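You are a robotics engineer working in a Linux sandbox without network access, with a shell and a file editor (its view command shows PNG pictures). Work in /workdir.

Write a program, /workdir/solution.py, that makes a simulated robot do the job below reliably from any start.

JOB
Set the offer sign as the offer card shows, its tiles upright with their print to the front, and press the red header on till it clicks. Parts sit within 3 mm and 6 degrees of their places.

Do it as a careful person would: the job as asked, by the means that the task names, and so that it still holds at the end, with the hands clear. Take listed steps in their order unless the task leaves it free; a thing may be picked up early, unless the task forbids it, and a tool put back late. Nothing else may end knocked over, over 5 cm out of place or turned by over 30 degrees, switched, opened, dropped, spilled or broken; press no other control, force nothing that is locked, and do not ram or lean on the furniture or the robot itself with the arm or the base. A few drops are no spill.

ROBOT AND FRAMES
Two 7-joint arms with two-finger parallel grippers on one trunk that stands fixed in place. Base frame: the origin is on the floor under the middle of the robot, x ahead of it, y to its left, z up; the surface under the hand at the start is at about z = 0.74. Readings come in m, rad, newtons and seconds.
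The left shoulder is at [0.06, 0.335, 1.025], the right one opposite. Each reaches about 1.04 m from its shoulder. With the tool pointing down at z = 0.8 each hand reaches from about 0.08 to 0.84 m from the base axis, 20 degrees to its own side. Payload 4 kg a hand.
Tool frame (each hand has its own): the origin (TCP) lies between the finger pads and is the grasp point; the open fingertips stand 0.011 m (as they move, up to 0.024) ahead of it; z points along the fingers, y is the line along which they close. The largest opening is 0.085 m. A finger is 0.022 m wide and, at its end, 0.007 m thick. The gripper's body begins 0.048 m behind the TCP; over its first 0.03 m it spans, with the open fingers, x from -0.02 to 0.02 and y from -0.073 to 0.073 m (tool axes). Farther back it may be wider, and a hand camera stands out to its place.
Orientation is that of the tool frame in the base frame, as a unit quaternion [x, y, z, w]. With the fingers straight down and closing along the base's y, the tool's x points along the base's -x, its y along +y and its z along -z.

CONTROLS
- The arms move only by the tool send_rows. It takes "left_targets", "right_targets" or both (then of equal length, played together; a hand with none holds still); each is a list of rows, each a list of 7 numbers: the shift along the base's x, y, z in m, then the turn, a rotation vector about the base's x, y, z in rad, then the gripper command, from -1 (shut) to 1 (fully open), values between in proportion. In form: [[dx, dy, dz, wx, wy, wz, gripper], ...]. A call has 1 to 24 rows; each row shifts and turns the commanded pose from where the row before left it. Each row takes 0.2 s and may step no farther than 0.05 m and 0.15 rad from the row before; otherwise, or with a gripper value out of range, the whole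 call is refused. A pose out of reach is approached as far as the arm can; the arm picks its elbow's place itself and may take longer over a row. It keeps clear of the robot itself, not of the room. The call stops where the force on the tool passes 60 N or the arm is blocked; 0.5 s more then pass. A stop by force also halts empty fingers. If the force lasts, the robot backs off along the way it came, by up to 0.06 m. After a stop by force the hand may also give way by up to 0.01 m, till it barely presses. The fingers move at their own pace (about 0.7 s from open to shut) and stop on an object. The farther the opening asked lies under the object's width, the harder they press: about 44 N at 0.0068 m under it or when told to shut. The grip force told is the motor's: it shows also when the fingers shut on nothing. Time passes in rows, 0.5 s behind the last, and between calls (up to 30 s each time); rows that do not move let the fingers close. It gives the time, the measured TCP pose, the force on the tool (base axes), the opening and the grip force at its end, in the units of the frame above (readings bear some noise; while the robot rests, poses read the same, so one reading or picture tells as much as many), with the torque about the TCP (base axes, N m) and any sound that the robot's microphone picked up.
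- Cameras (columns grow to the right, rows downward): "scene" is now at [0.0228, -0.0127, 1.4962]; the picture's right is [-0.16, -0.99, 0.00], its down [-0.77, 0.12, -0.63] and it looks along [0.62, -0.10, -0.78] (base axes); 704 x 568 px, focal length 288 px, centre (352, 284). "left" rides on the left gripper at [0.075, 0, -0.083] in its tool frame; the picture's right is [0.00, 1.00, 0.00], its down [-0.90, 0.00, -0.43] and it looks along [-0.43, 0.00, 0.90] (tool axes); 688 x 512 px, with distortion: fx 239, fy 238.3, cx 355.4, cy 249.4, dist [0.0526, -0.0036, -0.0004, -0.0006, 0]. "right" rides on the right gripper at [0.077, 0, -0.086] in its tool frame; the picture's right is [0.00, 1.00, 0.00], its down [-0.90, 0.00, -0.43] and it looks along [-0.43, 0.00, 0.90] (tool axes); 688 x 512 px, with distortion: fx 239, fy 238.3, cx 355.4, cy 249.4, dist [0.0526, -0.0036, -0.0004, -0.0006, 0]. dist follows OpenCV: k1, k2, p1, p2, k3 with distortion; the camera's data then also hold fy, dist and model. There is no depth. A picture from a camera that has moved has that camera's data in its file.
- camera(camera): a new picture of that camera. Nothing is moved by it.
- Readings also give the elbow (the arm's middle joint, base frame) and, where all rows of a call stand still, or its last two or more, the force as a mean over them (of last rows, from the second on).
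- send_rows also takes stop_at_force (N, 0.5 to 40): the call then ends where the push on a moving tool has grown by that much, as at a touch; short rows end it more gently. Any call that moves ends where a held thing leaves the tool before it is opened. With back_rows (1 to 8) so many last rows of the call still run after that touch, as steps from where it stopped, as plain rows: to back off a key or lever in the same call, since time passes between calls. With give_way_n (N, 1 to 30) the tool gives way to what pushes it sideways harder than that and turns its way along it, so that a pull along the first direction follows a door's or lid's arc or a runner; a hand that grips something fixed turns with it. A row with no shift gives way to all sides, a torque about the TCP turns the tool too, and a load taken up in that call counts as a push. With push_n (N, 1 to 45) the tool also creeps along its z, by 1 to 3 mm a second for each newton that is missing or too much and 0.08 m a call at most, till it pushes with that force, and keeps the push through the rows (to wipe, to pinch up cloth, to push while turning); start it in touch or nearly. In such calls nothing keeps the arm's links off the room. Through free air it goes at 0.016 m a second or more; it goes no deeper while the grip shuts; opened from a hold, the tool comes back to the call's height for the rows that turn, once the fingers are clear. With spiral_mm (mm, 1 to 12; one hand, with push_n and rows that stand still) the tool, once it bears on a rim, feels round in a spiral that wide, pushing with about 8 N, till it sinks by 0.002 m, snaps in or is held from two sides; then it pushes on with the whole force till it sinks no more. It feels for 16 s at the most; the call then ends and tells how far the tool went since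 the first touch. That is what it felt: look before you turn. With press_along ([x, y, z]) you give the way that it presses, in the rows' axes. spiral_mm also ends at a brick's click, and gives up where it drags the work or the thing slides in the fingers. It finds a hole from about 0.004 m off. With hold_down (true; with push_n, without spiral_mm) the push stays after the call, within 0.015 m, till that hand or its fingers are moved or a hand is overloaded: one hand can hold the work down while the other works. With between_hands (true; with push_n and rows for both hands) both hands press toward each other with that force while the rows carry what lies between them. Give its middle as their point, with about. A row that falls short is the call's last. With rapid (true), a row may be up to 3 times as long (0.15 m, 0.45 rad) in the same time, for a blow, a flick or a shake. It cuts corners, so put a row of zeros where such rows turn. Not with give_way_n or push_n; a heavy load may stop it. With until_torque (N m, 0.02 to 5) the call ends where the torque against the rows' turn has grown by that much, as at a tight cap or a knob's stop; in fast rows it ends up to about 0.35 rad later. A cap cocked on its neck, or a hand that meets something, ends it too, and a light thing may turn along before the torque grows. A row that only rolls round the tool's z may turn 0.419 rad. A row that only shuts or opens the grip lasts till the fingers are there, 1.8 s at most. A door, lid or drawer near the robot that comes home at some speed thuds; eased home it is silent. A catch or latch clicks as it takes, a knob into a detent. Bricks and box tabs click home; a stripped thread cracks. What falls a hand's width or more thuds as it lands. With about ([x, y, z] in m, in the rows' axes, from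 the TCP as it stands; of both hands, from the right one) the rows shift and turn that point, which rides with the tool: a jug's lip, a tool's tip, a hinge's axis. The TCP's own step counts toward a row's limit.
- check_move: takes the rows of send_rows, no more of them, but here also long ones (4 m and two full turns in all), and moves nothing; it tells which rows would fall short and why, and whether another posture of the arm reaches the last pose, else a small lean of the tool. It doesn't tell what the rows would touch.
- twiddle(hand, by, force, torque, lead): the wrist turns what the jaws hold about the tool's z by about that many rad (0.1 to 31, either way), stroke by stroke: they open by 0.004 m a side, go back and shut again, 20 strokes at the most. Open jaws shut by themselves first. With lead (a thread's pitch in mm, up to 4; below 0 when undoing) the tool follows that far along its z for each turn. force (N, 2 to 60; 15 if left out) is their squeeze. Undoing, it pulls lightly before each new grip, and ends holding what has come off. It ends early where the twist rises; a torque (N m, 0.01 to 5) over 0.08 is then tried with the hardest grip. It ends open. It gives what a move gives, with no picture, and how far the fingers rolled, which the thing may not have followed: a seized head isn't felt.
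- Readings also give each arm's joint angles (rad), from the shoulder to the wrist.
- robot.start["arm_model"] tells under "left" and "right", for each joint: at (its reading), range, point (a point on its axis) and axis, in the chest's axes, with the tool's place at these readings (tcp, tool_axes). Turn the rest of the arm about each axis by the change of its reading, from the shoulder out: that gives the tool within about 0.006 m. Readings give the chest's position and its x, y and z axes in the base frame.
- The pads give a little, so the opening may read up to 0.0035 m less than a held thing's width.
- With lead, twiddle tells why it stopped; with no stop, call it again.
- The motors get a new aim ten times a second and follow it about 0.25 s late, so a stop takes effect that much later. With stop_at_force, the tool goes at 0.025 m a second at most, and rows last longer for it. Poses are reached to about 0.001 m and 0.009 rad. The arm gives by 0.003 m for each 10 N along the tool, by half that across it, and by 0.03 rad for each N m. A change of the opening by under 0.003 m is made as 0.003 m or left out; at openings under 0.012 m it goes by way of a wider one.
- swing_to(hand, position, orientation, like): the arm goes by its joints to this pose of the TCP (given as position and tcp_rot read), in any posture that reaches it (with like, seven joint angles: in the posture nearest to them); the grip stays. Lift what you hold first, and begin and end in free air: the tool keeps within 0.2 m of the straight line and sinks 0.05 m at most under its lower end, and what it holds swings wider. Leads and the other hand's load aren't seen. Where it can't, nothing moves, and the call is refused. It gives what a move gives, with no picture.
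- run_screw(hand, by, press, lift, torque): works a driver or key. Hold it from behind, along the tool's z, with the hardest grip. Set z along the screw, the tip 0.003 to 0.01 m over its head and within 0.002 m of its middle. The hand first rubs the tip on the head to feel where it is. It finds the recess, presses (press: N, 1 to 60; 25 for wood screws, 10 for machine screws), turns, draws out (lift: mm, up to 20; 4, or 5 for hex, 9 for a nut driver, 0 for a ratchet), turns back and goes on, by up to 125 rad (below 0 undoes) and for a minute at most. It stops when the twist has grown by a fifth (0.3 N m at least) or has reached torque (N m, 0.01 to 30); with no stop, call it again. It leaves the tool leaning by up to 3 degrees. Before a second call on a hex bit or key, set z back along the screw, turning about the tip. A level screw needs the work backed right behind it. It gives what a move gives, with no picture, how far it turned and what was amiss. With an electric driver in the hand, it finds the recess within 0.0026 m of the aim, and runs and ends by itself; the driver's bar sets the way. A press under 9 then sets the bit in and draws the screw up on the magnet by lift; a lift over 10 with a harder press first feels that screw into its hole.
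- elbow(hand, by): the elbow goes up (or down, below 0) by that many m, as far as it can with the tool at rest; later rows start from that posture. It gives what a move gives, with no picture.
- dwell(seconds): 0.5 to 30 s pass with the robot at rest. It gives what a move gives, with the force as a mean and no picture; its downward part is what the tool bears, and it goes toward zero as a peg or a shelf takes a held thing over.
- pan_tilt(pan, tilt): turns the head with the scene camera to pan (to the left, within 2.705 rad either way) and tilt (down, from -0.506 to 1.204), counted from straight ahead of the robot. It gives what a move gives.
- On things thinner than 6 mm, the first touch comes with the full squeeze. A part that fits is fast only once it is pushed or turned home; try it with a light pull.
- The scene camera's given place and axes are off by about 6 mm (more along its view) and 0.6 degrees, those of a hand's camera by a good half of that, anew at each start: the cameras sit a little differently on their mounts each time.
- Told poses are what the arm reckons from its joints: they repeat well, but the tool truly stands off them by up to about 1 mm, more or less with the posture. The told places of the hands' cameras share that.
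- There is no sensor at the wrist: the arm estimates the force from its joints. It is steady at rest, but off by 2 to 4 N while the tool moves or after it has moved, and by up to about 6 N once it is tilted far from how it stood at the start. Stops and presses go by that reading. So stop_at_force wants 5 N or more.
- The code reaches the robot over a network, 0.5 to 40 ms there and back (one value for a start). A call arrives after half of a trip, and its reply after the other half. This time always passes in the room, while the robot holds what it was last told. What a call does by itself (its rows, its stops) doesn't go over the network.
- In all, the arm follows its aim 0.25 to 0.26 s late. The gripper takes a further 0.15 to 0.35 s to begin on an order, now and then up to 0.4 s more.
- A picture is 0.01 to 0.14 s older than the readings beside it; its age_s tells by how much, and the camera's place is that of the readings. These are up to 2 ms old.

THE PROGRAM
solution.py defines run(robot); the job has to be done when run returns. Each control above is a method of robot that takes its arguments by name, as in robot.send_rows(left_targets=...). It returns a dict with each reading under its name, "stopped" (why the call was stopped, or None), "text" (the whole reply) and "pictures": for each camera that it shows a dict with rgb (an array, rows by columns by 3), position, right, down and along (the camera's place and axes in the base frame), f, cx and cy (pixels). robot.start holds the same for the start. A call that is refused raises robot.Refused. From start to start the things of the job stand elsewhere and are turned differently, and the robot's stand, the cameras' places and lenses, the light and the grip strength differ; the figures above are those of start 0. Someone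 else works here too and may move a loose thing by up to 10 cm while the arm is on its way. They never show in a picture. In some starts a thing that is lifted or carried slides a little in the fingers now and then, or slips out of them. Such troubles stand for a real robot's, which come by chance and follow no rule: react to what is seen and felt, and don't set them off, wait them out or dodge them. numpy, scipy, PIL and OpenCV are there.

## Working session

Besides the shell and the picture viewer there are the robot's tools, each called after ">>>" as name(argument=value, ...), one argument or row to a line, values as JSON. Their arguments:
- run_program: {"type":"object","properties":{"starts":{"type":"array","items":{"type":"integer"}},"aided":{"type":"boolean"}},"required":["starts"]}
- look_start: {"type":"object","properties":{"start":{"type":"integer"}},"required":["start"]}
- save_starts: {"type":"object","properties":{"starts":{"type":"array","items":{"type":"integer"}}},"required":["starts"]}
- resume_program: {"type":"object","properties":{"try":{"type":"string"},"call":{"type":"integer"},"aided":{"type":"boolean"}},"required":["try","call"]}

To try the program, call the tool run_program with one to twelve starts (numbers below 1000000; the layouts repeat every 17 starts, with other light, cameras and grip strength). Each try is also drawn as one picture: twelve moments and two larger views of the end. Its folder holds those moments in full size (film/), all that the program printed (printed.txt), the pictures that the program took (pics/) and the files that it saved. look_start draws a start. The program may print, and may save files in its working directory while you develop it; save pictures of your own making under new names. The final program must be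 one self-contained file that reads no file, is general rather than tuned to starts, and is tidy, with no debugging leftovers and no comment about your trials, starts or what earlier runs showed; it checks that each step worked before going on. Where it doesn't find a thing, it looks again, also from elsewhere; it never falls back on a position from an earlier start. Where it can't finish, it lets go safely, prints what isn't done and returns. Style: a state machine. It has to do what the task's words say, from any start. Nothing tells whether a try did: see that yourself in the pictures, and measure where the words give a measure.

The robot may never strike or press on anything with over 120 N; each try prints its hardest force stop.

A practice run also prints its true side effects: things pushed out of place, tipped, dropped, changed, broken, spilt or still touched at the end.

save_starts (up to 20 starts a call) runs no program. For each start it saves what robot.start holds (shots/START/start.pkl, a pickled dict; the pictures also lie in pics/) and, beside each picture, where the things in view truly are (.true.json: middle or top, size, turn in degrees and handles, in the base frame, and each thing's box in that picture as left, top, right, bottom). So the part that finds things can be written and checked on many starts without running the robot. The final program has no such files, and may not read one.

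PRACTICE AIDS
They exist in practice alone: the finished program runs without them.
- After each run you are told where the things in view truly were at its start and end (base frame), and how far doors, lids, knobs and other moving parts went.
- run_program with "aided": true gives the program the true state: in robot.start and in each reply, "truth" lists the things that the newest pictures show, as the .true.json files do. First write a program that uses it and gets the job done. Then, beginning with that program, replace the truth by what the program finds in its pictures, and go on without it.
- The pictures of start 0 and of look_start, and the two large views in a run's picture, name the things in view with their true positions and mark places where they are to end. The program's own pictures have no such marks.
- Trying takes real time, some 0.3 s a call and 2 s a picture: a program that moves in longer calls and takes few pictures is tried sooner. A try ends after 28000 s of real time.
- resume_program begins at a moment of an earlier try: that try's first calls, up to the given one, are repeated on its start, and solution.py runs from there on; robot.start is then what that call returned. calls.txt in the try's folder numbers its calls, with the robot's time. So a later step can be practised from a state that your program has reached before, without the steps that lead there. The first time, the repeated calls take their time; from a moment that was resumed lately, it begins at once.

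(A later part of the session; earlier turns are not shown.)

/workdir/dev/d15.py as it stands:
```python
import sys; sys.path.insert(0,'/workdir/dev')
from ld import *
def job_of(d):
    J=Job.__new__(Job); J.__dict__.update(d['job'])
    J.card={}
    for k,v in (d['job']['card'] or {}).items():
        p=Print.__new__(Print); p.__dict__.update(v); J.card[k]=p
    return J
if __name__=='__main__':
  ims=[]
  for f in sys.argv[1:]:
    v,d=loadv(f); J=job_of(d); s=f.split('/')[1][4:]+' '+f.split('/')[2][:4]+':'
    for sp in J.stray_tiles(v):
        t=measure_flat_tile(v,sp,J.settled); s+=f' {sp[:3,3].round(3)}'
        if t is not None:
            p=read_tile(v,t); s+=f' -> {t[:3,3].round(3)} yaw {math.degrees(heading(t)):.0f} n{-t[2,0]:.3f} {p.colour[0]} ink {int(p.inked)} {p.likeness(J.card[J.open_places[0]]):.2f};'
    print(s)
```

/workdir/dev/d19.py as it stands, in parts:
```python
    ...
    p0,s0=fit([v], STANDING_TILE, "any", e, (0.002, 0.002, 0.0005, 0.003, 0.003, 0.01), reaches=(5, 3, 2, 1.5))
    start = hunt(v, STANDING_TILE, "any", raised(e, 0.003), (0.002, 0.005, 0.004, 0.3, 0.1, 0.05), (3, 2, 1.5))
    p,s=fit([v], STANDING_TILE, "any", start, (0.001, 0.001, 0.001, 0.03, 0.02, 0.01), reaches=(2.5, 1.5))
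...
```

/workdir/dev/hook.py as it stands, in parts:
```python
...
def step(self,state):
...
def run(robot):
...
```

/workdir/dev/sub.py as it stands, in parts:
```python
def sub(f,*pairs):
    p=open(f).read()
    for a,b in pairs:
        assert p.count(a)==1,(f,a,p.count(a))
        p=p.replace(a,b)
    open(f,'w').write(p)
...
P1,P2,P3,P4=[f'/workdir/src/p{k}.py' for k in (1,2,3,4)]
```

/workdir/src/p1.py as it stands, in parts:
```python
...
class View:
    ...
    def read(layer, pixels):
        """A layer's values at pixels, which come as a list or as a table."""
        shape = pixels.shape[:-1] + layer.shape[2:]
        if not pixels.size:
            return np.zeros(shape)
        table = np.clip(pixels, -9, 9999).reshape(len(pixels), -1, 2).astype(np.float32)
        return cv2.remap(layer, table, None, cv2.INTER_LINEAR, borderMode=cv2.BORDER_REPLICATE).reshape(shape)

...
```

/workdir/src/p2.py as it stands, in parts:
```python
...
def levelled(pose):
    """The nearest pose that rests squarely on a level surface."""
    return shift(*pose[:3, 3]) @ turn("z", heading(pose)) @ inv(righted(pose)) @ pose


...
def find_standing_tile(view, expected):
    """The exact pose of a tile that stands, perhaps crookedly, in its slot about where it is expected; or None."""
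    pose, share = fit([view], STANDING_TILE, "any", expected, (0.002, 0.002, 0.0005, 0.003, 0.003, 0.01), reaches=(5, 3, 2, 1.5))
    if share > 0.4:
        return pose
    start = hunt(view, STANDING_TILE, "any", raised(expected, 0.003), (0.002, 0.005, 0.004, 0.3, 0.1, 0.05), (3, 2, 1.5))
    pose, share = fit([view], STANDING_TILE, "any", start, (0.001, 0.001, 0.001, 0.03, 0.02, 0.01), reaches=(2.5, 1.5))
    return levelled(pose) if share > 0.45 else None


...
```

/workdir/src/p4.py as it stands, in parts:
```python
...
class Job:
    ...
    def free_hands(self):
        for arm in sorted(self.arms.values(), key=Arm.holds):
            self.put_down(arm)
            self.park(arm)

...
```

```bash
cd /workdir && sed -n 1,360p src/p4.py
```

```text
# ---------------------------------------------------------------- the job

PLACES = list(itertools.product(range(ROWS), range(COLUMNS)))
TILE_OPENING, LEEWAY = 0.062, 0.014
TILE_TILTS = 22, 26, 30, 33, 46, 52
MATERIALS = {TILE: "any", HEADER: "red"}
NUDGES = [(0, 0), (-1, 0), (1, 0), (0, 1), (0, -1), (-1, -1), (1, 1), (-1, 1), (1, -1)]


class Unfinished(Exception):
    """The job can't go on."""


def tile_grip(tilt):
    """The tool in a tile's axes, holding its side edges near the top."""
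    return shift(z=0.017) @ leaning(tilt) @ shift(z=-0.01)


def header_grip(side, tilt, along):
    """The tool in the header's axes, holding its faces and leaning over one end."""
    return shift(0, side * along, 0.011) @ turn("z", -side * math.pi / 2) @ leaning(tilt) @ shift(z=-0.003)


def low_grip(pose, shape, offset, tilt=0):
    """The tool in the axes of a thing that lies at a pose, coming from above, the fingertips just over its underside."""
    grip = inv(pose) @ righted(pose) @ offset @ shift(z=0.001 - half_height(pose, shape)) @ leaning(tilt)
    return grip @ shift(FINGER_WIDTH / 2 * np.sign(tilt), 0, -fingertips(grip_width(shape, grip)))


def grip_width(shape, grip):
    return round(np.abs(grip[:3, 1]) @ shape.size, 3)


class Job:
    """The state machine: each state is a method that does one step, checks it and gives the next state."""

    def __init__(self, robot):
        self.robot = robot
        self.arms = {hand: Arm(robot, hand) for hand in HANDS}
        self.arm = None
        self.frame, self.stands, self.header = None, {}, None
        self.card, self.sources = None, {}
        self.open_places = list(PLACES)
        self.standing = set()
        self.dropped, self.face_up = None, True
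        self.shape, self.held, self.final_grip, self.pressed = None, None, None, False
        self.visits, self.chance = collections.Counter(), np.random.default_rng(0)

    # ------------------------------------------------------------ getting about and looking

    def park(self, arm):
        pose = shift(0.45, arm.middle + 0.34 * SIDES[arm.hand], 1.08) @ leaning(25)
        if apart(arm.aim, pose)[0] > 0.01:
            arm.travel(pose)

    def use(self, hand):
        """Gives an arm to work with, once the other one is out of its way."""
        for other in self.arms.values():
            if other.hand != hand:
                self.park(other)
        self.arm = self.arms[hand]
        return self.arm

    def nearest_hand(self, pose):
        return "left" if pose[1, 3] > self.arms["left"].middle / 2 else "right"

    def scene(self):
        for arm in self.arms.values():
            self.park(arm)
        picture = self.robot.camera(camera="scene")["pictures"]["scene"]
        return View(picture, View.told(picture))

    def lookouts(self, hand, middle):
        """Pictures of the table round a point, from one place after another."""
        for back, inward, height in ((0.13, 0, 1.05), (0.2, 0.08, 1.1), (0.07, -0.05, 1.13)):
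            x, y = np.clip(middle[0, 3] - back, 0.33, 0.65), middle[1, 3] - inward * SIDES[hand]
            self.use(hand).travel(shift(x, y, height) @ leaning(25))
            yield self.arm.look()

    def search(self, hand, shape, material, middle, spread):
        """The exact pose of a thing that is on the table within a spread of a middle, or None."""
        for view in self.lookouts(hand, middle):
            for guess in sweep(view, shape, material, middle, spread):
                pose = measure(view, shape, material, guess)
                if pose is not None:
                    return on_table(*pose[:2, 3], heading(pose))
        return None

    def seen_frame(self, view):
        """The frame as one picture shows it, so that what is held can be lined up with it there, and how well it shows."""
        pose, share = fit([view], FRAME, "dark", self.frame, (0.005, 0.005, 0.0015, 0.005, 0.005, 0.01), reaches=(6, 4, 2.5, 1.5))
        return (pose, share) if share > 0.45 else (self.frame, 0.0)

    def check_held(self, view):
        """Makes sure that the working arm still has its thing, and notes how a picture shows it in the fingers."""
        if not self.arm.holds():
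            raise Hindered("the held thing is gone")
        pose = find_held(view, self.shape, MATERIALS[self.shape], self.arm.tool, self.held)
        if pose is not None:
            self.held = inv(self.arm.tool) @ pose

    def view_front(self):
        arm = self.use(self.arm.hand)
        arm.carry(self.frame @ shift(-0.18, 0.04 * SIDES[arm.hand], CLEAR_HEIGHT - TABLE) @ leaning(33))
        return arm.look()

    # ------------------------------------------------------------ room on the table

    def fixtures(self):
        return [(FRAME, self.frame)] + [(STAND, stand) for stand in self.stands.values()]

    def standing_tiles(self):
        return [self.stands[side] @ STAND_SLOTS[slot] for side, slot in self.standing]

    def room(self, points):
        """How far points stay from the frame, the stands, the tiles in them and a header that waits its turn."""
        things = self.fixtures() + [(TILE, tile) for tile in self.standing_tiles()]
        things += [(HEADER, self.header)] * bool(self.open_places and self.header is not None)
        return min(shape.distance(apply(inv(pose), points)) for shape, pose in things)

    def clearance(self, tool, opening):
        """How far the hand at a pose stays from the table and from what is on it."""
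        points = apply(tool @ shift(z=-0.002), hand_points(opening))
        return min(self.room(points), points[:, 2].min() - TABLE)

    def crowding(self, shape, pose):
        """The cost of a place for a thing: it is to have room round it, and be near the front of the frame."""
        return apart(pose, self.frame @ shift(-0.2))[0] - 10 * min(self.room(apply(pose, shape.points)), 0.07)

    def support(self, points):
        """The heights of what is under points: the frame's plate, a stand or the table."""
        heights = np.zeros(len(points))
        for shape, pose in self.fixtures():
            length, width, height = shape.boxes[0, :, 1]
            heights[(np.abs(apply(inv(pose), points)[:, :2]) < (length, width)).all(1)] = height
        return TABLE + heights

    def settled(self, shape, pose):
        """How a thing seen at a pose rests: with its middle as low as what is under it allows, or level on the frame."""
        pose = levelled(pose)
        if pose[2, 3] > TABLE + FRAME_TOP / 2:
            return pose
        flat = righted(pose)
        length, width, height = np.abs(inv(flat) @ pose)[:3, :3] @ shape.size / 2
        spots = grid(np.linspace(-1, 1, 15) * (length - 0.002), np.linspace(-1, 1, 25) * (width - 0.002), [1])
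        along, across, bottom = linprog((0, 0, 1), -spots, -self.support(apply(flat, spots)), bounds=(None, None)).x
        tipped = flat @ shift(z=bottom - flat[2, 3]) @ turn("x", math.atan(across)) @ turn("y", -math.atan(along))
        return shift(*pose[:2, 3] - (tipped @ shift(z=height))[:2, 3]) @ tipped @ shift(z=height) @ inv(flat) @ pose

    # ------------------------------------------------------------ handling things that lie about

    def ranked(self, plans):
        """The workable plans by their cost, which is their first part; repeated hindrances shake the order."""
        shake = 2 * max(0, self.attempt(self.recover))
        return sorted((plan for plan in plans if plan[0] < 12), key=lambda plan: plan[0] + shake * self.chance.random())

    def fits(self, shape, pose, grip):
        width = grip_width(shape, grip)
        return self.clearance(pose @ grip, width + LEEWAY) > 0.0015 and self.clearance(pose @ grip, width) > 0

    def grasp(self, hand, shape, pose, grip):
        """Takes a thing by a grip, measuring its pose again on the way down; tells whether the hand has it."""
        arm, width = self.use(hand), grip_width(shape, grip)
        arm.opening = width + LEEWAY
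        arm.travel(raised(pose @ grip, 0.06), pose @ grip)
        pose = measure(arm.look(), shape, MATERIALS[shape], pose)
        if pose is None:
            return False
        pose = self.settled(shape, pose)
        if not arm.move(raised(pose @ grip, 0.035), pose @ grip, pace=0.01, stop_at_force=10):
            return False
        pose = measure(arm.look(), shape, MATERIALS[shape], pose)
        if pose is None or not arm.take(width):
            return False
        self.shape, self.held = shape, inv(arm.tool) @ self.settled(shape, pose)
        arm.move(raised(arm.aim, 0.02), pace=0.008)
        return True

    def drag_plans(self, shape, pose, spots):
        """The ways to set a fingertip on a thing: (cost, hand, tool, the height of the touch)."""
        for hand, spot, tilt, yaw in itertools.product(HANDS, spots, (0, 25, 45), range(-90, 91, 45)):
            top = (righted(pose) @ shift(0, spot, half_height(pose, shape)))[:3, 3]
            tool = shift(*top) @ turn("z", math.radians(yaw)) @ leaning(tilt)
            tool = tool @ shift(FINGER_WIDTH / 2 * np.sign(tilt), 0, -fingertips(0))
            clearance = self.clearance(raised(tool, 0.015), 0)
            if clearance > 0.003:
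                yield self.arms[hand].effort(lifted(tool), tool) + 20 * abs(spot) + 0.01 / clearance, hand, tool, top[2]

    def drag(self, shape, pose, spots=(0,)):
        """Draws a thing with a fingertip to where there is more room; spots along its y may be touched."""
        plans = self.ranked(self.drag_plans(shape, pose, spots))
        if not plans:
            raise Unfinished("a part lies where the fingers can't get at it")
        _, hand, tool, top = plans[0]
        way = min(self.free_ways(shape, pose, tool), key=lambda way: self.crowding(shape, way @ pose))
        arm = self.use(hand)
        arm.opening = 0
        arm.travel(raised(tool, 0.045), tool, way @ tool)
        if not arm.move(raised(tool, self.support(pose[None, :3, 3])[0] + 0.003 - top), pace=0.004, stop_at_force=6):
            arm.move(way @ arm.aim, pace=0.006, push_n=12, press_along=[0, 0, -1])
        arm.move(raised(arm.tool, 0.05))

    def free_ways(self, shape, pose, tool):
        """The level shifts on which neither a thing nor the hand on it comes nearer to anything than it may."""
        least = min(self.room(apply(pose, shape.points)), 0) - 0.002
        yield shift()
        for angle in np.arange(16) * math.pi / 8:
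            for length in np.arange(1, 11) * 0.015:
                way = shift(length * math.cos(angle), length * math.sin(angle))
                if self.room(apply(way @ pose, shape.points)) < least or self.clearance(raised(way @ tool, 0.005), 0) < 0.003:
                    break
                yield way

    def meeting(self, taker, grip, onward):
        """The pose at which the held thing is easiest to take by a grip, from which the tool goes on to onward poses."""
        giver = self.arm
        grips = {giver.hand: inv(self.held), taker.hand: grip}
        facing = Rotation.align_vectors([(0, 1, 0)], [grips["right"][:3, 2] - grips["left"][:3, 2]])[0].as_matrix()

        def cost(pose):
            given, taken = pose @ grips[giver.hand], pose @ grip
            return (giver.effort(given, backed_off(giver.hand, given)) + taker.effort(backed_off(taker.hand, taken), taken, *onward)
                    + 5 * max(0, given[2, 2]) + 5 * max(0, taken[2, 2]))

        return min((shift(x, self.frame[1, 3] + y, 1.04) @ turn("y", roll) @ placed((0, 0, 0), facing)
                    for x, y, roll in grid((0.45, 0.52), (0, -0.06, -0.12), np.radians(range(0, 360, 15)))), key=cost)

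    def hand_over(self, grip, *onward):
        """The other hand takes the held thing by a grip."""
        giver, taker, width = self.arm, self.arms[OTHER[self.arm.hand]], grip_width(self.shape, grip)
        pose = self.meeting(taker, grip, onward)
        given = pose @ inv(self.held)
        giver.travel(shift(y=0.1 * SIDES[giver.hand]) @ given, given)
        taker.opening = width + 0.024
        taker.travel(backed_off(taker.hand, pose @ grip), pose @ grip, *onward)
        giver.go(given)
        try:
            taker.go(pose @ grip @ shift(z=-0.08))
            for backs in ((0.08, 0.04), (0.04, 0)):
                self.check_held(taker.look())
                taker.go(*(giver.tool @ self.held @ grip @ shift(z=-back) for back in backs), pace=0.01, stop_at_force=10)
            if not taker.take(width):
                raise Hindered("the other hand didn't get hold")
        except Hindered:
            taker.move(taker.aim @ shift(z=-0.08), backed_off(taker.hand, taker.aim))
            raise
        self.held, self.arm = inv(taker.tool) @ giver.tool @ self.held, taker
        giver.release()
        giver.go(given @ shift(z=-0.08), backed_off(giver.hand, given))
        self.park(giver)

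    def put_down(self, arm):
        """Sets what an arm holds down where the table is free, with the tool pointing down as well as it can."""
        if not arm.holds():
            return
        grip = inv(self.held)
        roll = min((turn("y", angle) for angle in QUARTERS), key=lambda roll: (roll @ grip)[2, 2])
        roll = raised(roll, half_height(roll, self.shape))
        places = [self.frame @ shift(x, y) @ turn("z", yaw) @ roll
                  for x, y, yaw in grid((-0.18, -0.25, -0.32), (-0.16, -0.08, 0, 0.08, 0.16), QUARTERS)]
        tool = min(places, key=lambda pose: 20 * self.crowding(self.shape, pose) + arm.effort(pose @ grip)) @ grip
        arm.travel(raised(tool, 0.025), tool)
        arm.move(raised(tool, -0.005), pace=0.004, stop_at_force=7)
        arm.release()
        arm.move(raised(arm.aim, 0.05))

    # ------------------------------------------------------------ states: finding and reading

    def calibrate(self):
        for hand, arm in self.arms.items():
            self.park(arm)
            if not arm.calibrate(self.robot.start["pictures"][hand]):
                arm.calibrate(arm.look().picture)
        return self.survey

    def survey(self):
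        view, ahead = self.scene(), on_table(0.7, 0)
        frames = sweep(view, FRAME, "dark", ahead, (0.22, 0.33, 0.4))
        stands = sweep(view, STAND, "wood", ahead, (0.3, 0.6, 0.78), 2)
        middle, spread = (frames[0], (0.045, 0.045, 0.13)) if frames else (ahead, (0.22, 0.33, 0.4))
        self.frame = self.search(self.nearest_hand(middle), FRAME, "dark", middle, spread)
        if self.frame is None:
            self.robot.pan_tilt(pan=0, tilt=0.85)
            return self.survey
        for hand, side in SIDES.items():
            self.arms[hand].middle = self.frame[1, 3]
            beside = [stand for stand in stands if side * (stand[1, 3] - self.frame[1, 3]) > 0]
            self.stands[hand] = beside[0] if beside else self.frame @ shift(-0.05, 0.3 * side)
        return self.read_offer

    def read_offer(self):
        eyes = [("left", 0.08, 1.07), ("left", 0.13, 1.04), ("left", 0.05, 1.1)]
        for hand, back, height in eyes[self.attempt(self.read_offer) % 3:] + [("right", 0.08, 1.07)]:
            arm, x, y = self.use(hand), self.frame[0, 3], self.frame[1, 3] + 0.3 * SIDES[hand]
            middle = np.array([x + 0.22, y, TABLE + 0.13])
            tool = arm.vantage(np.array([x - back, y, height]), middle + grid([0], (-0.18, 0.18), (-0.13, 0.1)))
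            if tool is not None:
                arm.travel(tool)
                self.card = read_card(arm.look(), middle)
                if self.card:
                    return self.read_tiles
        return self.read_offer

    def read_tiles(self):
        attempt, prints, self.standing = self.attempt(self.read_tiles), {}, set()
        for hand in HANDS:
            stand = self.locate_stand(hand)
            eye = (stand @ shift(-0.21, 0, 0.2) @ shift(*0.03 * np.array(NUDGES[attempt])))[:3, 3]
            tool = self.arm.vantage(eye, apply(stand, grid((-0.1, 0.1), (-0.1, 0.1), (0, 0.05))))
            if tool is None:
                return self.read_tiles
            self.arm.travel(tool)
            shown, filled = read_stand(self.arm.look(), stand)
            prints.update(zip(itertools.product([hand], range(len(shown))), shown))
            self.standing.update(itertools.product([hand], filled.tolist()))
        likeness = np.array([[shown.likeness(self.card[place]) for shown in prints.values()] for place in self.open_places])
        places, tiles = linear_sum_assignment(-likeness)
        if likeness[places, tiles].min() < 0.89 - 0.015 * attempt:
            return self.read_offer
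        self.sources = {self.open_places[place]: list(prints)[tile] for place, tile in zip(places, tiles)}
        self.standing.update(self.sources.values())
        return self.pick_tile

    def locate_stand(self, hand):
        stand = self.search(hand, STAND, "wood", self.stands[hand], (0.135, 0.135, 0.65))
        if stand is None:
            raise Unfinished(f"the {hand} tile stand isn't to be found")
        self.stands[hand] = stand
        return stand

    # ------------------------------------------------------------ states: the tiles

    def mouth(self, frame, column):
        """The middle of a column's opening at the top of the frame."""
        return levelled(frame @ shift(*place_in_frame(0, column)[:2, 3], FRAME_TOP))

    def pick_tile(self):
        place = self.open_places[0]
        side, slot = self.sources[place]
        tile, above = self.stands[side] @ STAND_SLOTS[slot], raised(self.mouth(self.frame, place[1]), 0.04)
        arm = self.use(side)
        grip = tile_grip(min(TILE_TILTS, key=lambda tilt: (tilt > 40) + arm.effort(above @ tile_grip(tilt))
                             + arm.effort(*np.array([raised(tile, 0.2), tile]) @ tile_grip(tilt))))
        arm.opening = TILE_OPENING
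        arm.travel(raised(tile @ grip, 0.05), tile @ grip)
        view = arm.look()
        stand = measure(view, STAND, "wood", self.stands[side])
        if stand is None:
            return self.find_stand
        self.stands[side] = on_table(*stand[:2, 3], heading(stand))
        tile = self.stands[side] @ STAND_SLOTS[slot]
        shown = shows_tile(view, tile, self.card[place].colour)
        self.standing.discard((side, slot))
        if shown and self.take_standing(find_standing_tile(view, tile), grip):
            return self.carry_tile
        return self.find_stand if shown and self.attempt(self.pick_tile) % 2 == 0 else self.find_dropped_tile

    def take_standing(self, tile, grip):
```

```bash
cd /workdir && sed -n 361,700p src/p4.py
```

```text
        """Draws a tile out of its slot, measuring its pose again before the fingers shut; tells whether the hand has it."""
        arm = self.arm
        if tile is None or not arm.move(raised(levelled(tile) @ grip, 0.035), levelled(tile) @ grip, pace=0.01, stop_at_force=10):
            return False
        tile = find_standing_tile(arm.look(), levelled(tile))
        if tile is None or not arm.take(TILE_SIZE[1]):
            return False
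        self.shape, self.held = TILE, placed((inv(arm.tool) @ tile)[:3, 3] * (1, 0, 1), inv(grip)[:3, :3])
        arm.move(raised(arm.aim, 0.025), pace=0.008)
        return True

    def find_stand(self):
        self.locate_stand(self.sources[self.open_places[0]][0])
        return self.pick_tile

    def carry_tile(self):
        above = raised(self.mouth(self.frame, self.open_places[0][1]), TILE_SIZE[2] / 2 + 0.016)
        if not self.arm.holds():
            return self.pick_tile
        self.arm.carry(above @ shift(-0.06) @ inv(self.held), above @ inv(self.held))
        self.arm.go(above @ inv(self.held), pace=0.02)
        return self.insert_tile

    def insert_tile(self):
        arm, column, frames = self.arm, self.open_places[0][1], []
        for nudge in NUDGES[:1] + NUDGES:
            for _ in range(3):
                view = arm.look()
                frames.append(self.seen_frame(view))
                frame, tile = max(frames, key=lambda seen: seen[1])[0], find_held_tile(view, arm.tool @ self.held)
                if tile is not None:
                    self.held = inv(arm.tool) @ tile
                mouth = self.mouth(frame, column) @ shift(*0.0013 * np.array(nudge))
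                above = raised(mouth, TILE_SIZE[2] / 2 + 0.007) @ inv(self.held)
                distance, angle = apart(arm.tool, above)
                arm.move(above, pace=0.01)
                if distance < 0.004 and angle < 0.06:
                    break
            if not arm.holds():
                return self.check_tile
            arm.move(raised(above, -0.026), pace=0.005, stop_at_force=8)
            if above[2, 3] - arm.tool[2, 3] > 0.019:
                arm.release(0.012)
                return self.check_tile
            arm.move(raised(above, 0.003), pace=0.01)
        raise Unfinished("a tile doesn't go into the frame")

    def check_tile(self):
        place = self.open_places[0]
        view = self.view_front()
        if not shows_tile(view, self.seen_frame(view)[0] @ place_in_frame(*place), self.card[place].colour):
            return self.pick_tile
        self.open_places.pop(0)
        return self.pick_tile if self.open_places else self.find_header

    # ------------------------------------------------------------ states: a tile that was dropped

    def stray_tiles(self, view):
        """How tiles would lie where a picture shows patches of their size and colour outside the slots and the frame."""
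        view.block([apply(self.frame, FRAME.corners[1:].reshape(-1, 3))])
        view.block(apply(tile, TILE.corners[0] * (2.2, 1.25, 1.25)) for tile in self.standing_tiles())
        if self.header is not None:
            view.block([apply(self.header, HEADER.corners[0] * (1, 0.4, 1))])
        return [self.settled(TILE, pose @ turn("y", math.pi / 2))
                for material in (self.card[self.open_places[0]].colour, "tile")
                for pose, length, _ in patches(view, material, TABLE + 0.012, self.frame @ shift(-0.17), (0.27, 0.48))
                if 0.028 < length < 0.08]

    def find_dropped_tile(self):
        side = self.sources[self.open_places[0]][0]
        middle, inspected = self.frame @ shift(-0.1, 0.12 * SIDES[side]), []
        for view in itertools.chain(self.lookouts(side, middle), self.lookouts(OTHER[side], self.frame)):
            self.header = next(iter(find_bars(view, middle, (0.35, 0.5))), self.header)
            for spot in sorted(self.stray_tiles(view), key=lambda spot: apart(spot, middle)[0]):
                if all(apart(spot, other)[0] > 0.03 for other in inspected):
                    inspected.append(spot)
                    state = self.inspect(spot)
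                    if state:
                        return state
        return self.find_stand

    def close_looks(self, spot):
        """Pictures of a spot from several sides, as a tile's face may glare in some."""
        arm = self.use(self.nearest_hand(spot))
        for back, aside in ((0.1, 0.1), (0.1, -0.1), (0, 0), (0.16, 0)):
            eye = np.array([min(spot[0, 3] - back, 0.72), spot[1, 3] + aside * SIDES[arm.hand], CLEAR_HEIGHT + 0.08])
            tool = arm.vantage(eye, spot[:3, 3] + grid((-0.05, 0.05), (-0.05, 0.05), [0]))
            if tool is not None:
                arm.travel(tool)
                yield arm.look()

    def inspect(self, spot):
        """The state that deals with the wanted tile if that may be what lies at a spot, else None."""
        sightings, blank, printed = [], [], 0
        for view in self.close_looks(spot):
            near = min(self.stray_tiles(view), key=lambda near: apart(near, spot)[0], default=None)
            if near is None or apart(near, spot)[0] > 0.035:
                continue
            sightings.append(near)
            tile = measure_flat_tile(view, near, self.settled)
            upright = None if tile is None else orient_tile(view, tile)
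            if upright is not None:
                likeness = read_tile(view, upright).likeness(self.card[self.open_places[0]])
                if likeness > 0.87 - 0.02 * self.attempt(self.find_dropped_tile):
                    self.dropped, self.face_up = upright, True
                    return self.pick_dropped_tile
                printed += 1
            elif tile is not None and not read_tile(view, tile).inked:
                blank.append(tile)
        if len(blank) > 1 and not printed:
            self.dropped, self.face_up = blank[-1], False
            return self.pick_dropped_tile
        if len(sightings) > 2 and printed < 2:
            self.dropped = sightings[-1]
            return self.drag_tile
        return None

    def tile_plans(self, tile):
        """The ways to take up a tile that lies at a pose: (cost, hand, grip, the state that follows)."""
        above = raised(self.mouth(self.frame, self.open_places[0][1]), 0.04)
        for hand, arm in self.arms.items():
            if self.face_up and tile[2, 0] < -0.999:
                grip = low_grip(tile, TILE, shift(0.014))
                cost = arm.effort(lifted(tile @ grip), tile @ grip) + arm.effort(withdrawn(above @ grip), above @ grip)
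                yield cost, hand, grip, self.carry_tile
            for angle, tilt, lift in itertools.product(QUARTERS, (0, 20, -20, 38, -38), (0, 0.0015, 0.003)):
                grip = low_grip(tile, TILE, shift(z=lift) @ turn("z", angle), tilt)
                cost = arm.effort(lifted(tile @ grip), tile @ grip) + abs(tilt) / 20 + 800 * lift
                if self.face_up or tilt or lift or tile[2, 0] > -0.999:
                    yield cost + 4, hand, grip, self.shift_tile
                else:
                    yield cost, hand, grip, self.turn_tile

    def pick_dropped_tile(self):
        tile = self.settled(TILE, self.dropped)
        for _, hand, grip, onward in self.ranked(self.tile_plans(tile)):
            if self.fits(TILE, tile, grip):
                if self.grasp(hand, TILE, tile, grip):
                    return onward
                return self.drag_tile if self.attempt(self.pick_dropped_tile) % 2 else self.find_dropped_tile
        return self.drag_tile

    def drag_tile(self):
        self.drag(TILE, self.dropped)
        return self.find_dropped_tile

    def shift_tile(self):
        self.put_down(self.arm)
        return self.find_dropped_tile

    def turn_tile(self):
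        """The other hand takes a tile that lay on its face from the opposite side, by the other two edges."""
        across = turn("x", math.pi / 2 * (abs(self.held[1, 1]) > 0.5))
        self.hand_over(across @ shift(-TILE_SIZE[0] / 2) @ leaning(-90) @ shift(z=-fingertips(TILE_SIZE[1])))
        return self.shift_tile

    # ------------------------------------------------------------ states: the header

    def seat(self, frame):
        """The header's pose when it is home on the frame."""
        return levelled(frame @ shift(-0.0003, 0, FRAME_TOP + HEADER_SIZE[2] / 2 - HEADER_SKIRT))

    def find_header(self):
        middle = self.frame @ shift(-0.15)
        middle = next(iter(find_bars(self.scene(), middle, (0.35, 0.6))), middle)
        bars = []
        for view in self.lookouts(self.nearest_hand(middle), middle):
            for bar in find_bars(view, middle, (0.35, 0.5)):
                header = measure_header(view, bar, self.settled)
                self.header = None if header is None else self.read_header(header)
                if self.header is not None:
                    return self.pick_header
                bars.append(bar if header is None else header)
        if len(bars) > 1 and apart(bars[-1], bars[-2])[0] < 0.03:
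            self.header = bars[-1]
            return self.drag_header
        self.robot.pan_tilt(pan=0, tilt=0.85 + 0.1 * (self.attempt(self.find_header) % 3))
        return self.find_header

    def read_header(self, header):
        """The header's pose with its top told from its open side, by looks from either side; or None."""
        arm, flat = self.arm, righted(header)
        for eye in sorted(apply(flat, grid((-0.15, 0.15), (0, 0.08), [0.2])), key=lambda eye: eye[0]):
            tool = arm.vantage(eye, apply(flat, grid([0], (-0.12, 0.12), [0])))
            if tool is not None and self.clearance(tool, arm.opening) > 0.02 and tool[2, 3] > TABLE + 0.08:
                arm.travel(tool)
                view = arm.look()
                pose = measure(view, HEADER, "red", header)
                pose = None if pose is None else orient_header(view, pose)
                if pose is not None:
                    return pose
        return None

    def header_plans(self):
        """The ways to get the header onto the frame: (cost, its pose, hand, grip, the other hand's grip or None)."""
        above, found = raised(self.seat(self.frame), 0.02), self.settled(HEADER, self.header)
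        for hand, tilt in itertools.product(HANDS, (20, 30, 40, 50)):
            arm, other, side = self.arms[hand], self.arms[OTHER[hand]], SIDES[hand]
            for header in (found, found @ turn("z", math.pi)):
                if header[2, 2] > 0.9:
                    for along in (0, 0.025, -0.025):
                        grip = header_grip(side, tilt, along)
                        cost = arm.effort(*np.array([header, raised(header, 0.22)]) @ grip) + arm.effort(above @ grip)
                        yield cost + tilt / 50 + 10 * abs(along), header, hand, grip, None
                elif tilt > 20:
                    final = header_grip(side, tilt, 0.03)
                    grip = low_grip(header, HEADER, shift(y=-0.025 * side) @ turn("z", -side * math.pi / 2))
                    cost = other.effort(*np.array([header, raised(header, 0.22)]) @ grip) + arm.effort(above @ final)
                    yield cost + tilt / 50, header, OTHER[hand], grip, final

    def pick_header(self):
        for _, header, hand, grip, self.final_grip in self.ranked(self.header_plans()):
            if self.fits(HEADER, header, grip):
                if not self.grasp(hand, HEADER, header, grip):
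                    return self.find_header
                return self.set_header if self.final_grip is None else self.turn_header
        return self.drag_header

    def drag_header(self):
        self.drag(HEADER, self.header, (0, 0.05, -0.05))
        return self.find_header

    def turn_header(self):
        above = raised(self.seat(self.frame), 0.02)
        self.hand_over(self.final_grip, above @ self.final_grip)
        self.arm.travel(self.hover() @ inv(self.held), above @ inv(self.held))
        return self.set_header

    def hover(self):
        """Where the header is held for a look at it and the frame together."""
        return self.seat(self.frame) @ shift(-0.1, 0, HEADER_SKIRT + 0.02)

    def set_header(self):
        arm = self.arm
        arm.carry(self.hover() @ inv(self.held), self.seat(self.frame) @ inv(self.held))
        view = arm.look()
        self.check_held(view)
        seat = self.seat(self.seen_frame(view)[0])
        arm.go(self.hover() @ inv(self.held))
        arm.clicked = self.pressed = False
        for nudge in NUDGES[:1] + NUDGES:
            arm.go(raised(seat, HEADER_SKIRT + 0.02) @ inv(self.held), pace=0.02)
            self.check_held(arm.look())
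            seated = seat @ shift(*0.0015 * np.array(nudge)) @ inv(self.held)
            arm.go(raised(seated, HEADER_SKIRT + 0.02), raised(seated, HEADER_SKIRT + 0.004), pace=0.01)
            arm.move(raised(seated, -0.004), pace=0.003, stop_at_force=10)
            if not arm.holds() or arm.tool[2, 3] - seated[2, 3] < HEADER_SKIRT - 0.005:
                arm.release()
                arm.go(raised(arm.aim, 0.05))
                return self.check_header
        raise Unfinished("the header doesn't go onto the frame")

    def check_header(self):
        view = self.view_front()
        seat = self.seat(self.seen_frame(view)[0])
        start = hunt(view, HEADER, "red", raised(seat, 0.004), (0.008, 0.03, 0.006, 0.04, 0, 0.05))
        header, share = fit([view], HEADER, "red", start, (0.003, 0.005, 0.003, 0.03, 0.02, 0.03))
        if share < 0.5:
            return self.find_header
        ends = grid([0], (-0.1, 0.1), [0])
        misses = apply(inv(seat) @ header, ends) - ends
        if np.abs(misses[:, :2]).max() > 0.005 or misses[:, 2].max() > 0.003:
            self.header, self.pressed = header, False
            return self.pick_header
        return None if self.pressed else self.press_header

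    def press_header(self):
        arm = self.arm
        touch = self.seat(self.frame) @ shift(0.009, 0, HEADER_SIZE[2] / 2 + 0.006) @ leaning(33) @ shift(z=-fingertips(0))
        arm.opening = 0
        arm.travel(raised(touch, 0.02))
        if not arm.move(raised(touch, -0.006), pace=0.004, stop_at_force=8):
            for _ in range(16):
                if arm.clicked or np.linalg.norm(arm["force"]) > 51 or touch[2, 3] - arm.tool[2, 3] > 0.008:
                    break
                arm.push(0.003)
            self.pressed = arm.clicked or (np.linalg.norm(arm["force"]) > 48 and self.attempt(self.press_header) > 0)
        arm.move(raised(touch, 0.03), pace=0.01)
        arm.grip(FULL_GAP)
        return self.check_header

    # ------------------------------------------------------------ the machine

    def attempt(self, state):
        """How often the job has been in a state before, since the last tile went in."""
        return self.visits[state.__name__, len(self.open_places)] - 1

    def step(self, state):
        self.visits[state.__name__, len(self.open_places)] += 1
        if self.attempt(state) > 7:
            raise Unfinished(f"the step '{state.__name__}' keeps failing")
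        try:
            return state()
        except Hindered:
            return self.recover

    def recover(self):
        """Frees the hands and takes the job up again where it stands."""
        self.free_hands()
        if not self.sources:
            return self.survey
        return self.check_tile if self.open_places else self.check_header

    def free_hands(self):
        for arm in sorted(self.arms.values(), key=Arm.holds):
            self.put_down(arm)
            self.park(arm)

    def run(self, state=None):
        state = state or self.calibrate
        try:
            while state:
                state = self.step(state)
            print("The sign is set and the header is on.")
        except (Unfinished, self.robot.Refused) as trouble:
            print(f"Not done: {trouble}; {len(self.open_places)} tiles are missing and the header isn't on.")
        with contextlib.suppress(Hindered):
            self.free_hands()


def run(robot):
    Job(robot).run()
```

```bash
cd /workdir && cat dev/build.py; cat dev/x2.py; cat dev/x4.py; cat dev/lg.sh; cat dev/sub.py; ls dev runs
```

```text
import sys,glob,pickle,base64,zlib,os
# usage: build.py final | dev [extra.py] [resume=runs/X/sNNN_state.pkl[:state]]
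s=''.join(open(f).read() for f in sorted(glob.glob('/workdir/src/p*.py')))
if sys.argv[1]!='final':
    s+=open('/workdir/dev/hook.py').read()
    for a in sys.argv[2:]:
        if a.startswith('resume='):
            f,_,st=a[7:].partition(':'); name,d=pickle.load(open(f,'rb')); n=int(os.path.basename(f)[1:].split('_')[0])
            s+='\nRESUME=%r\n'%base64.b64encode(zlib.compress(pickle.dumps((n,st or name,d)))).decode(); print('resume at call',n,st or name)
        else: s+='\n'+open(a).read()
compile(s,'solution.py','exec'); open('/workdir/solution.py','w').write(s); print(len(s.split('\n')),'lines')
def skip(job,nxt):
    if nxt.__name__=='read_offer':
        for h in HANDS: job.locate_stand(h)
        job.standing={(h,k) for h in HANDS for k in range(9)}; job.open_places=[]; job.sources={1:1}
        return job.find_header
    return nxt
DIVERT=skip
import random
_carry=Job.carry_tile
DROPS=4
def carry_tile(self):
    n=12-len(self.open_places)
    if n>=DROPS: raise SystemExit
    if self.attempt(self.carry_tile)>0: return _carry(self)
    arm=self.arm; rng=random.Random(int(self.frame[0,3]*1e7)+n)
    above=raised(self.mouth(self.frame,self.open_places[0][1]),TILE_SIZE[2]/2+0.016)@shift(-0.06)@inv(self.held)
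    rows=[]
    for goal in (lifted(arm.aim),lifted(above)):
        way=np.r_[goal[:3,3]-arm.aim[:3,3],Rotation.from_matrix(goal[:3,:3]@arm.aim[:3,:3].T).as_rotvec()]
        c=max(1,math.ceil(np.linalg.norm(way[:3])/.04),math.ceil(np.linalg.norm(way[3:])/.11)); rows+=[(way/c).tolist()+[-1]  for _ in range(c)]; arm.aim=goal
    k=rng.randrange(1,len(rows))
    for r in rows[k:]: r[6]=0.6
    arm.note(self.robot.send_rows(**{arm.hand+'_targets':rows+[[0]*6+[0.6]]*2})); arm.opening=0; arm.grip(0)
    self.robot.notes.append(f'DROP {k}/{len(rows)}')
    return self.recover
carry_tile.__name__='carry_tile'; Job.carry_tile=carry_tile
#!/bin/bash
# lg.sh run from-pattern nlines
sed -n "/$2/,\$p" /workdir/runs/$1/log.txt | sed -E -e "s/_targets//; s/send_rows //; s/; the commanded.*//; s/'elb', \[[^]]*\], //; s/[{}'(),]//g; s/  +/ /g; s/stopped in row//; s/changed by.*//; s/stop_at_force/saf/; s/(left|right) hand://" | cut -c1-150 | head -${3:-30}
def sub(f,*pairs):
    p=open(f).read()
    for a,b in pairs:
        assert p.count(a)==1,(f,a,p.count(a))
        p=p.replace(a,b)
    open(f,'w').write(p)
def between(f,a,b,new):
    s=open(f).read(); assert s.count(a)==1,(a,s.count(a)); i=s.index(a); j=s.index(b,i); open(f,'w').write(s[:i]+new+s[j:])
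P1,P2,P3,P4=[f'/workdir/src/p{k}.py' for k in (1,2,3,4)]
dev:
ba.npy
ba.py
base.py
build.py
col.py
d1.py
d10.py
d11.py
d12.py
d13.py
d14.py
d15.py
d16.py
d17.py
d18.py
d19.py
d2.py
d3.py
d4.py
d5.py
d6.py
d7.py
d8.py
d9.py
e1.py
e2.py
e3.py
fr_all.py
geo.py
grip.py
gripE.npy
hook.py
kin.py
ld.py
lg.sh
lib.py
sheet.py
src_011
src_017
sub.py
t1.py
tri.py
x1.py
x2.py
x3.py
x4.py
x5.py

runs:
002_start6
003_start0
004_start5
005_start0
006_start0
006_start5
006_start6
007_start0
007_start5
008_start0
009_start0
010_start1
010_start2
010_start3
010_start4
011_start2
011_start4
011_start5
011_start6
011_start7
011_start9
012_start0
013_start10
013_start13
013_start5
014_start5
015_start5
016_start10
016_start20
016_start25
016_start28
016_start29
016_start30
016_start31
016_start32
016_start33
017_start5
018_start0
018_start1
018_start2
018_start3
019_start0
019_start1
019_start2
020_start0
021_start0
021_start1
021_start2
021_start4
```

```bash
cd /workdir && cat > dev/e9.py <<'EOF'
import sys; sys.path.insert(0,'dev')
from sub import *
sub(P2,("(0.002, 0.005, 0.004, 0.3, 0.1, 0.05), (3, 2, 1.5))","(0.002, 0.01, 0.004, 0.3, 0.1, 0.05), (4, 3, 2, 1.5), 4000)"),
 ("return levelled(pose) if share > 0.45 else None","return levelled(pose) if share > 0.6 else None"))
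s=open(P4).read(); i=s.index("    def run(self, state=None):"); j=s.index("def run(robot):")
s=s[:i]+'''    def run(self, state=None):
        state = state or self.calibrate
        try:
            while state:
                state = self.step(state)
            print("The sign is set and the header is on.")
        except (Unfinished, self.robot.Refused) as trouble:
            missing = f"{len(self.open_places)} of the tiles and the header" if self.open_places else "the header"
            print(f"Not done: {missing} couldn't be set ({trouble}).")
        for _ in range(3):
            with contextlib.suppress(Hindered, self.robot.Refused):
                self.free_hands()
                break


'''+s[j:]
open(P4,'w').write(s)
EOF
python3 dev/e9.py && cat dev/hook.py && cat dev/d19.py && python3 dev/build.py dev
```

```text
# ======== DEV HOOK
import pickle, sys, os, time, traceback, base64, zlib
np.set_printoptions(precision=4,suppress=True,linewidth=200)
LOG=open('log.txt','w')
def log(*a):
    print(*a,file=LOG); LOG.flush()
def vec(T): return np.r_[T[:3,3],Rotation.from_matrix(T[:3,:3]).as_rotvec()]
class Spy:
    def __init__(s,robot): s._r=robot; s.n=0; s.start=robot.start; s.Refused=robot.Refused; s.t=0; s.notes=[]; s.state=''; s.truth=None; s.elb=0
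    def __getattr__(s,name):
        f=getattr(s._r,name)
        def call(**kw):
            s.n+=1
            try: r=f(**kw)
            except s.Refused as e:
                log(f'  #{s.n}',name,'REFUSED',str(e)[:150]); s.notes.append(f'#{s.n} refused'); raise
            s.t=r.get('time',s.t)
            hs=[h for h in HANDS if h+'_targets' in kw or kw.get('hand')==h]
            if name!='camera':
                log(f'  #{s.n}',name,{k:(len(v) if 'targets' in k else v) for k,v in kw.items() if k not in('position','orientation','like','hand')},'t',s.t,*[(h[0],r[h+'_position'],'F',r[h+'_force'],'gap',r[h+'_finger_gap'],'elb',np.round(r[h+'_elbow'],2).tolist(),np.round(r[h+'_joint angles'][4:],1).tolist()) for h in hs if h+'_position' in r],r.get('stopped') or '',r.get('heard') or '')
                if r.get('stopped') and s.state not in('press_header','drag_tile','drag_header','shift_tile'): s.notes.append(f"#{s.n} {s.state}: {r['stopped'].split(': ')[-1][:12]}")
            if r.get('heard') and s.state!='insert_tile': s.notes.append(f"#{s.n} {s.state}: {str(r['heard'])[:30]}") if 'check' not in s.state else 0
            if 'left_elbow' in r: s.elb=max(s.elb,r['left_elbow'][1])
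            if 'truth' in r: s.truth=r['truth']
            return r
        return call
_look=Arm.look
def look(self):
    v=_look(self); r=self.robot
    d={'pic':{k:x for k,x in v.picture.items() if k!='rgb'},'pose':v.pose,'hand':self.hand,'gap':float(self['finger_gap']),'tool':self.tool,'mount':self.mount,'truth':getattr(r,'truth',None),'job':snapshot(JOB)}
    name=f'v{r.n:03d}_{r.state}_{self.hand[0]}'
    pickle.dump(d,open(name+'.pkl','wb')); cv2.imwrite(name+'.png',v.picture['rgb'][:,:,::-1]); log(f'  #{r.n} look',name)
    return v
Arm.look=look
_fit=fit
def fit(views,shape,material,pose,slack,start=None,reaches=(4,2.5,1.5)):
    p,q=_fit(views,shape,material,pose,slack,start,reaches)
    if JOB.robot.state!='read_tiles' or shape is STAND: log('    fit',next((k for k,v in globals().items() if v is shape),'?'),material,round(q,2),(vec(inv(pose)@p)*1000).round(1),'at',p[:3,3])
    return p,q
def snapshot(job):
    d={k:v for k,v in job.__dict__.items() if k not in('robot','arms','arm','card','calibrate')}
    d['card']=job.card and {k:v.__dict__ for k,v in job.card.items()}
    d['shape']=next((k for k in('TILE','HEADER') if globals()[k] is job.shape),None)
    d['arm']=job.arm and job.arm.hand
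    d['arms']={h:{k:v for k,v in a.__dict__.items() if k not in('robot','reply')} for h,a in job.arms.items()}
    return d
_step=Job.step
def step(self,state):
    r=self.robot; r.state=state.__name__
    log('STATE',r.state,'after call',r.n,'t',r.t,'open',len(self.open_places))
    pickle.dump((r.state,snapshot(self)),open(f's{r.n:03d}_{r.state}.pkl','wb'))
    nxt=_step(self,state)
    if nxt==self.recover: r.notes.append(f'#{r.n} REC')
    if r.state in('pick_dropped_tile','drag_tile','turn_tile','shift_tile','drag_header','find_stand'): r.notes.append(r.state[:-5].replace('_dropped',''))
    elif self.visits[state.__name__,len(self.open_places)]>1 and r.state not in('pick_tile','check_tile','carry_tile','find_dropped_tile','check_header'): r.notes.append(f'again {state.__name__}/{len(self.open_places)}')
    return DIVERT(self,nxt) if nxt else None
Job.step=step
DIVERT=lambda job,nxt:nxt
RESUME=None
def run(robot):
    global JOB
    spy=Spy(robot); state=None
    if RESUME:
        spy.n,name,d=pickle.loads(zlib.decompress(base64.b64decode(RESUME)))
        JOB=job=Job.__new__(Job); job.__dict__.update(d); job.robot=spy; job.arms={}
        reply=robot.send_rows(**{h+'_targets':[[0]*6+[2*d['arms'][h]['opening']/FULL_GAP-1]] for h in HANDS}); spy.n+=1
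        for h in HANDS:
            a=Arm.__new__(Arm); a.__dict__.update(d['arms'][h]); a.robot=spy; a.reply=reply; job.arms[h]=a
        job.arm=job.arms.get(d['arm']); job.shape=globals().get(d.get('shape'))
        for k,v in (d['card'] or {}).items():
            p=Print.__new__(Print); p.__dict__.update(v); job.card[k]=p
        state=getattr(job,name); job.visits.clear()
    else: JOB=job=Job(spy)
    if state:
        first=[state]; job.calibrate=state
    try: job.run()
    except SystemExit: pass
    except Exception: traceback.print_exc(file=sys.stdout,limit=-3)
    print('t',spy.t,'calls',spy.n,'elb',spy.elb,'cpu',round(time.process_time()),'; '.join(spy.notes)[:700])
import sys; sys.path.insert(0,'/workdir/dev')
from d15 import *
import builtins
_f=fit
ims=[]
for f in sys.argv[1:]:
    v,d=loadv(f); J=job_of(d); side,slot=J.sources[J.open_places[0]]; e=J.stands[side]@STAND_SLOTS[slot]
    p0,s0=fit([v], STANDING_TILE, "any", e, (0.002, 0.002, 0.0005, 0.003, 0.003, 0.01), reaches=(5, 3, 2, 1.5))
    start = hunt(v, STANDING_TILE, "any", raised(e, 0.003), (0.002, 0.005, 0.004, 0.3, 0.1, 0.05), (3, 2, 1.5))
    p,s=fit([v], STANDING_TILE, "any", start, (0.001, 0.001, 0.001, 0.03, 0.02, 0.01), reaches=(2.5, 1.5))
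    print(f[5:25],shows_tile(v,e,'yellow'),round(s0,2),round(s,2),(vec(inv(e)@p)*1000).round(0))
    ims.append(draw(v,[(STANDING_TILE,p)],3,1,(400,300)))
sheet(ims,3)
1597 lines
```

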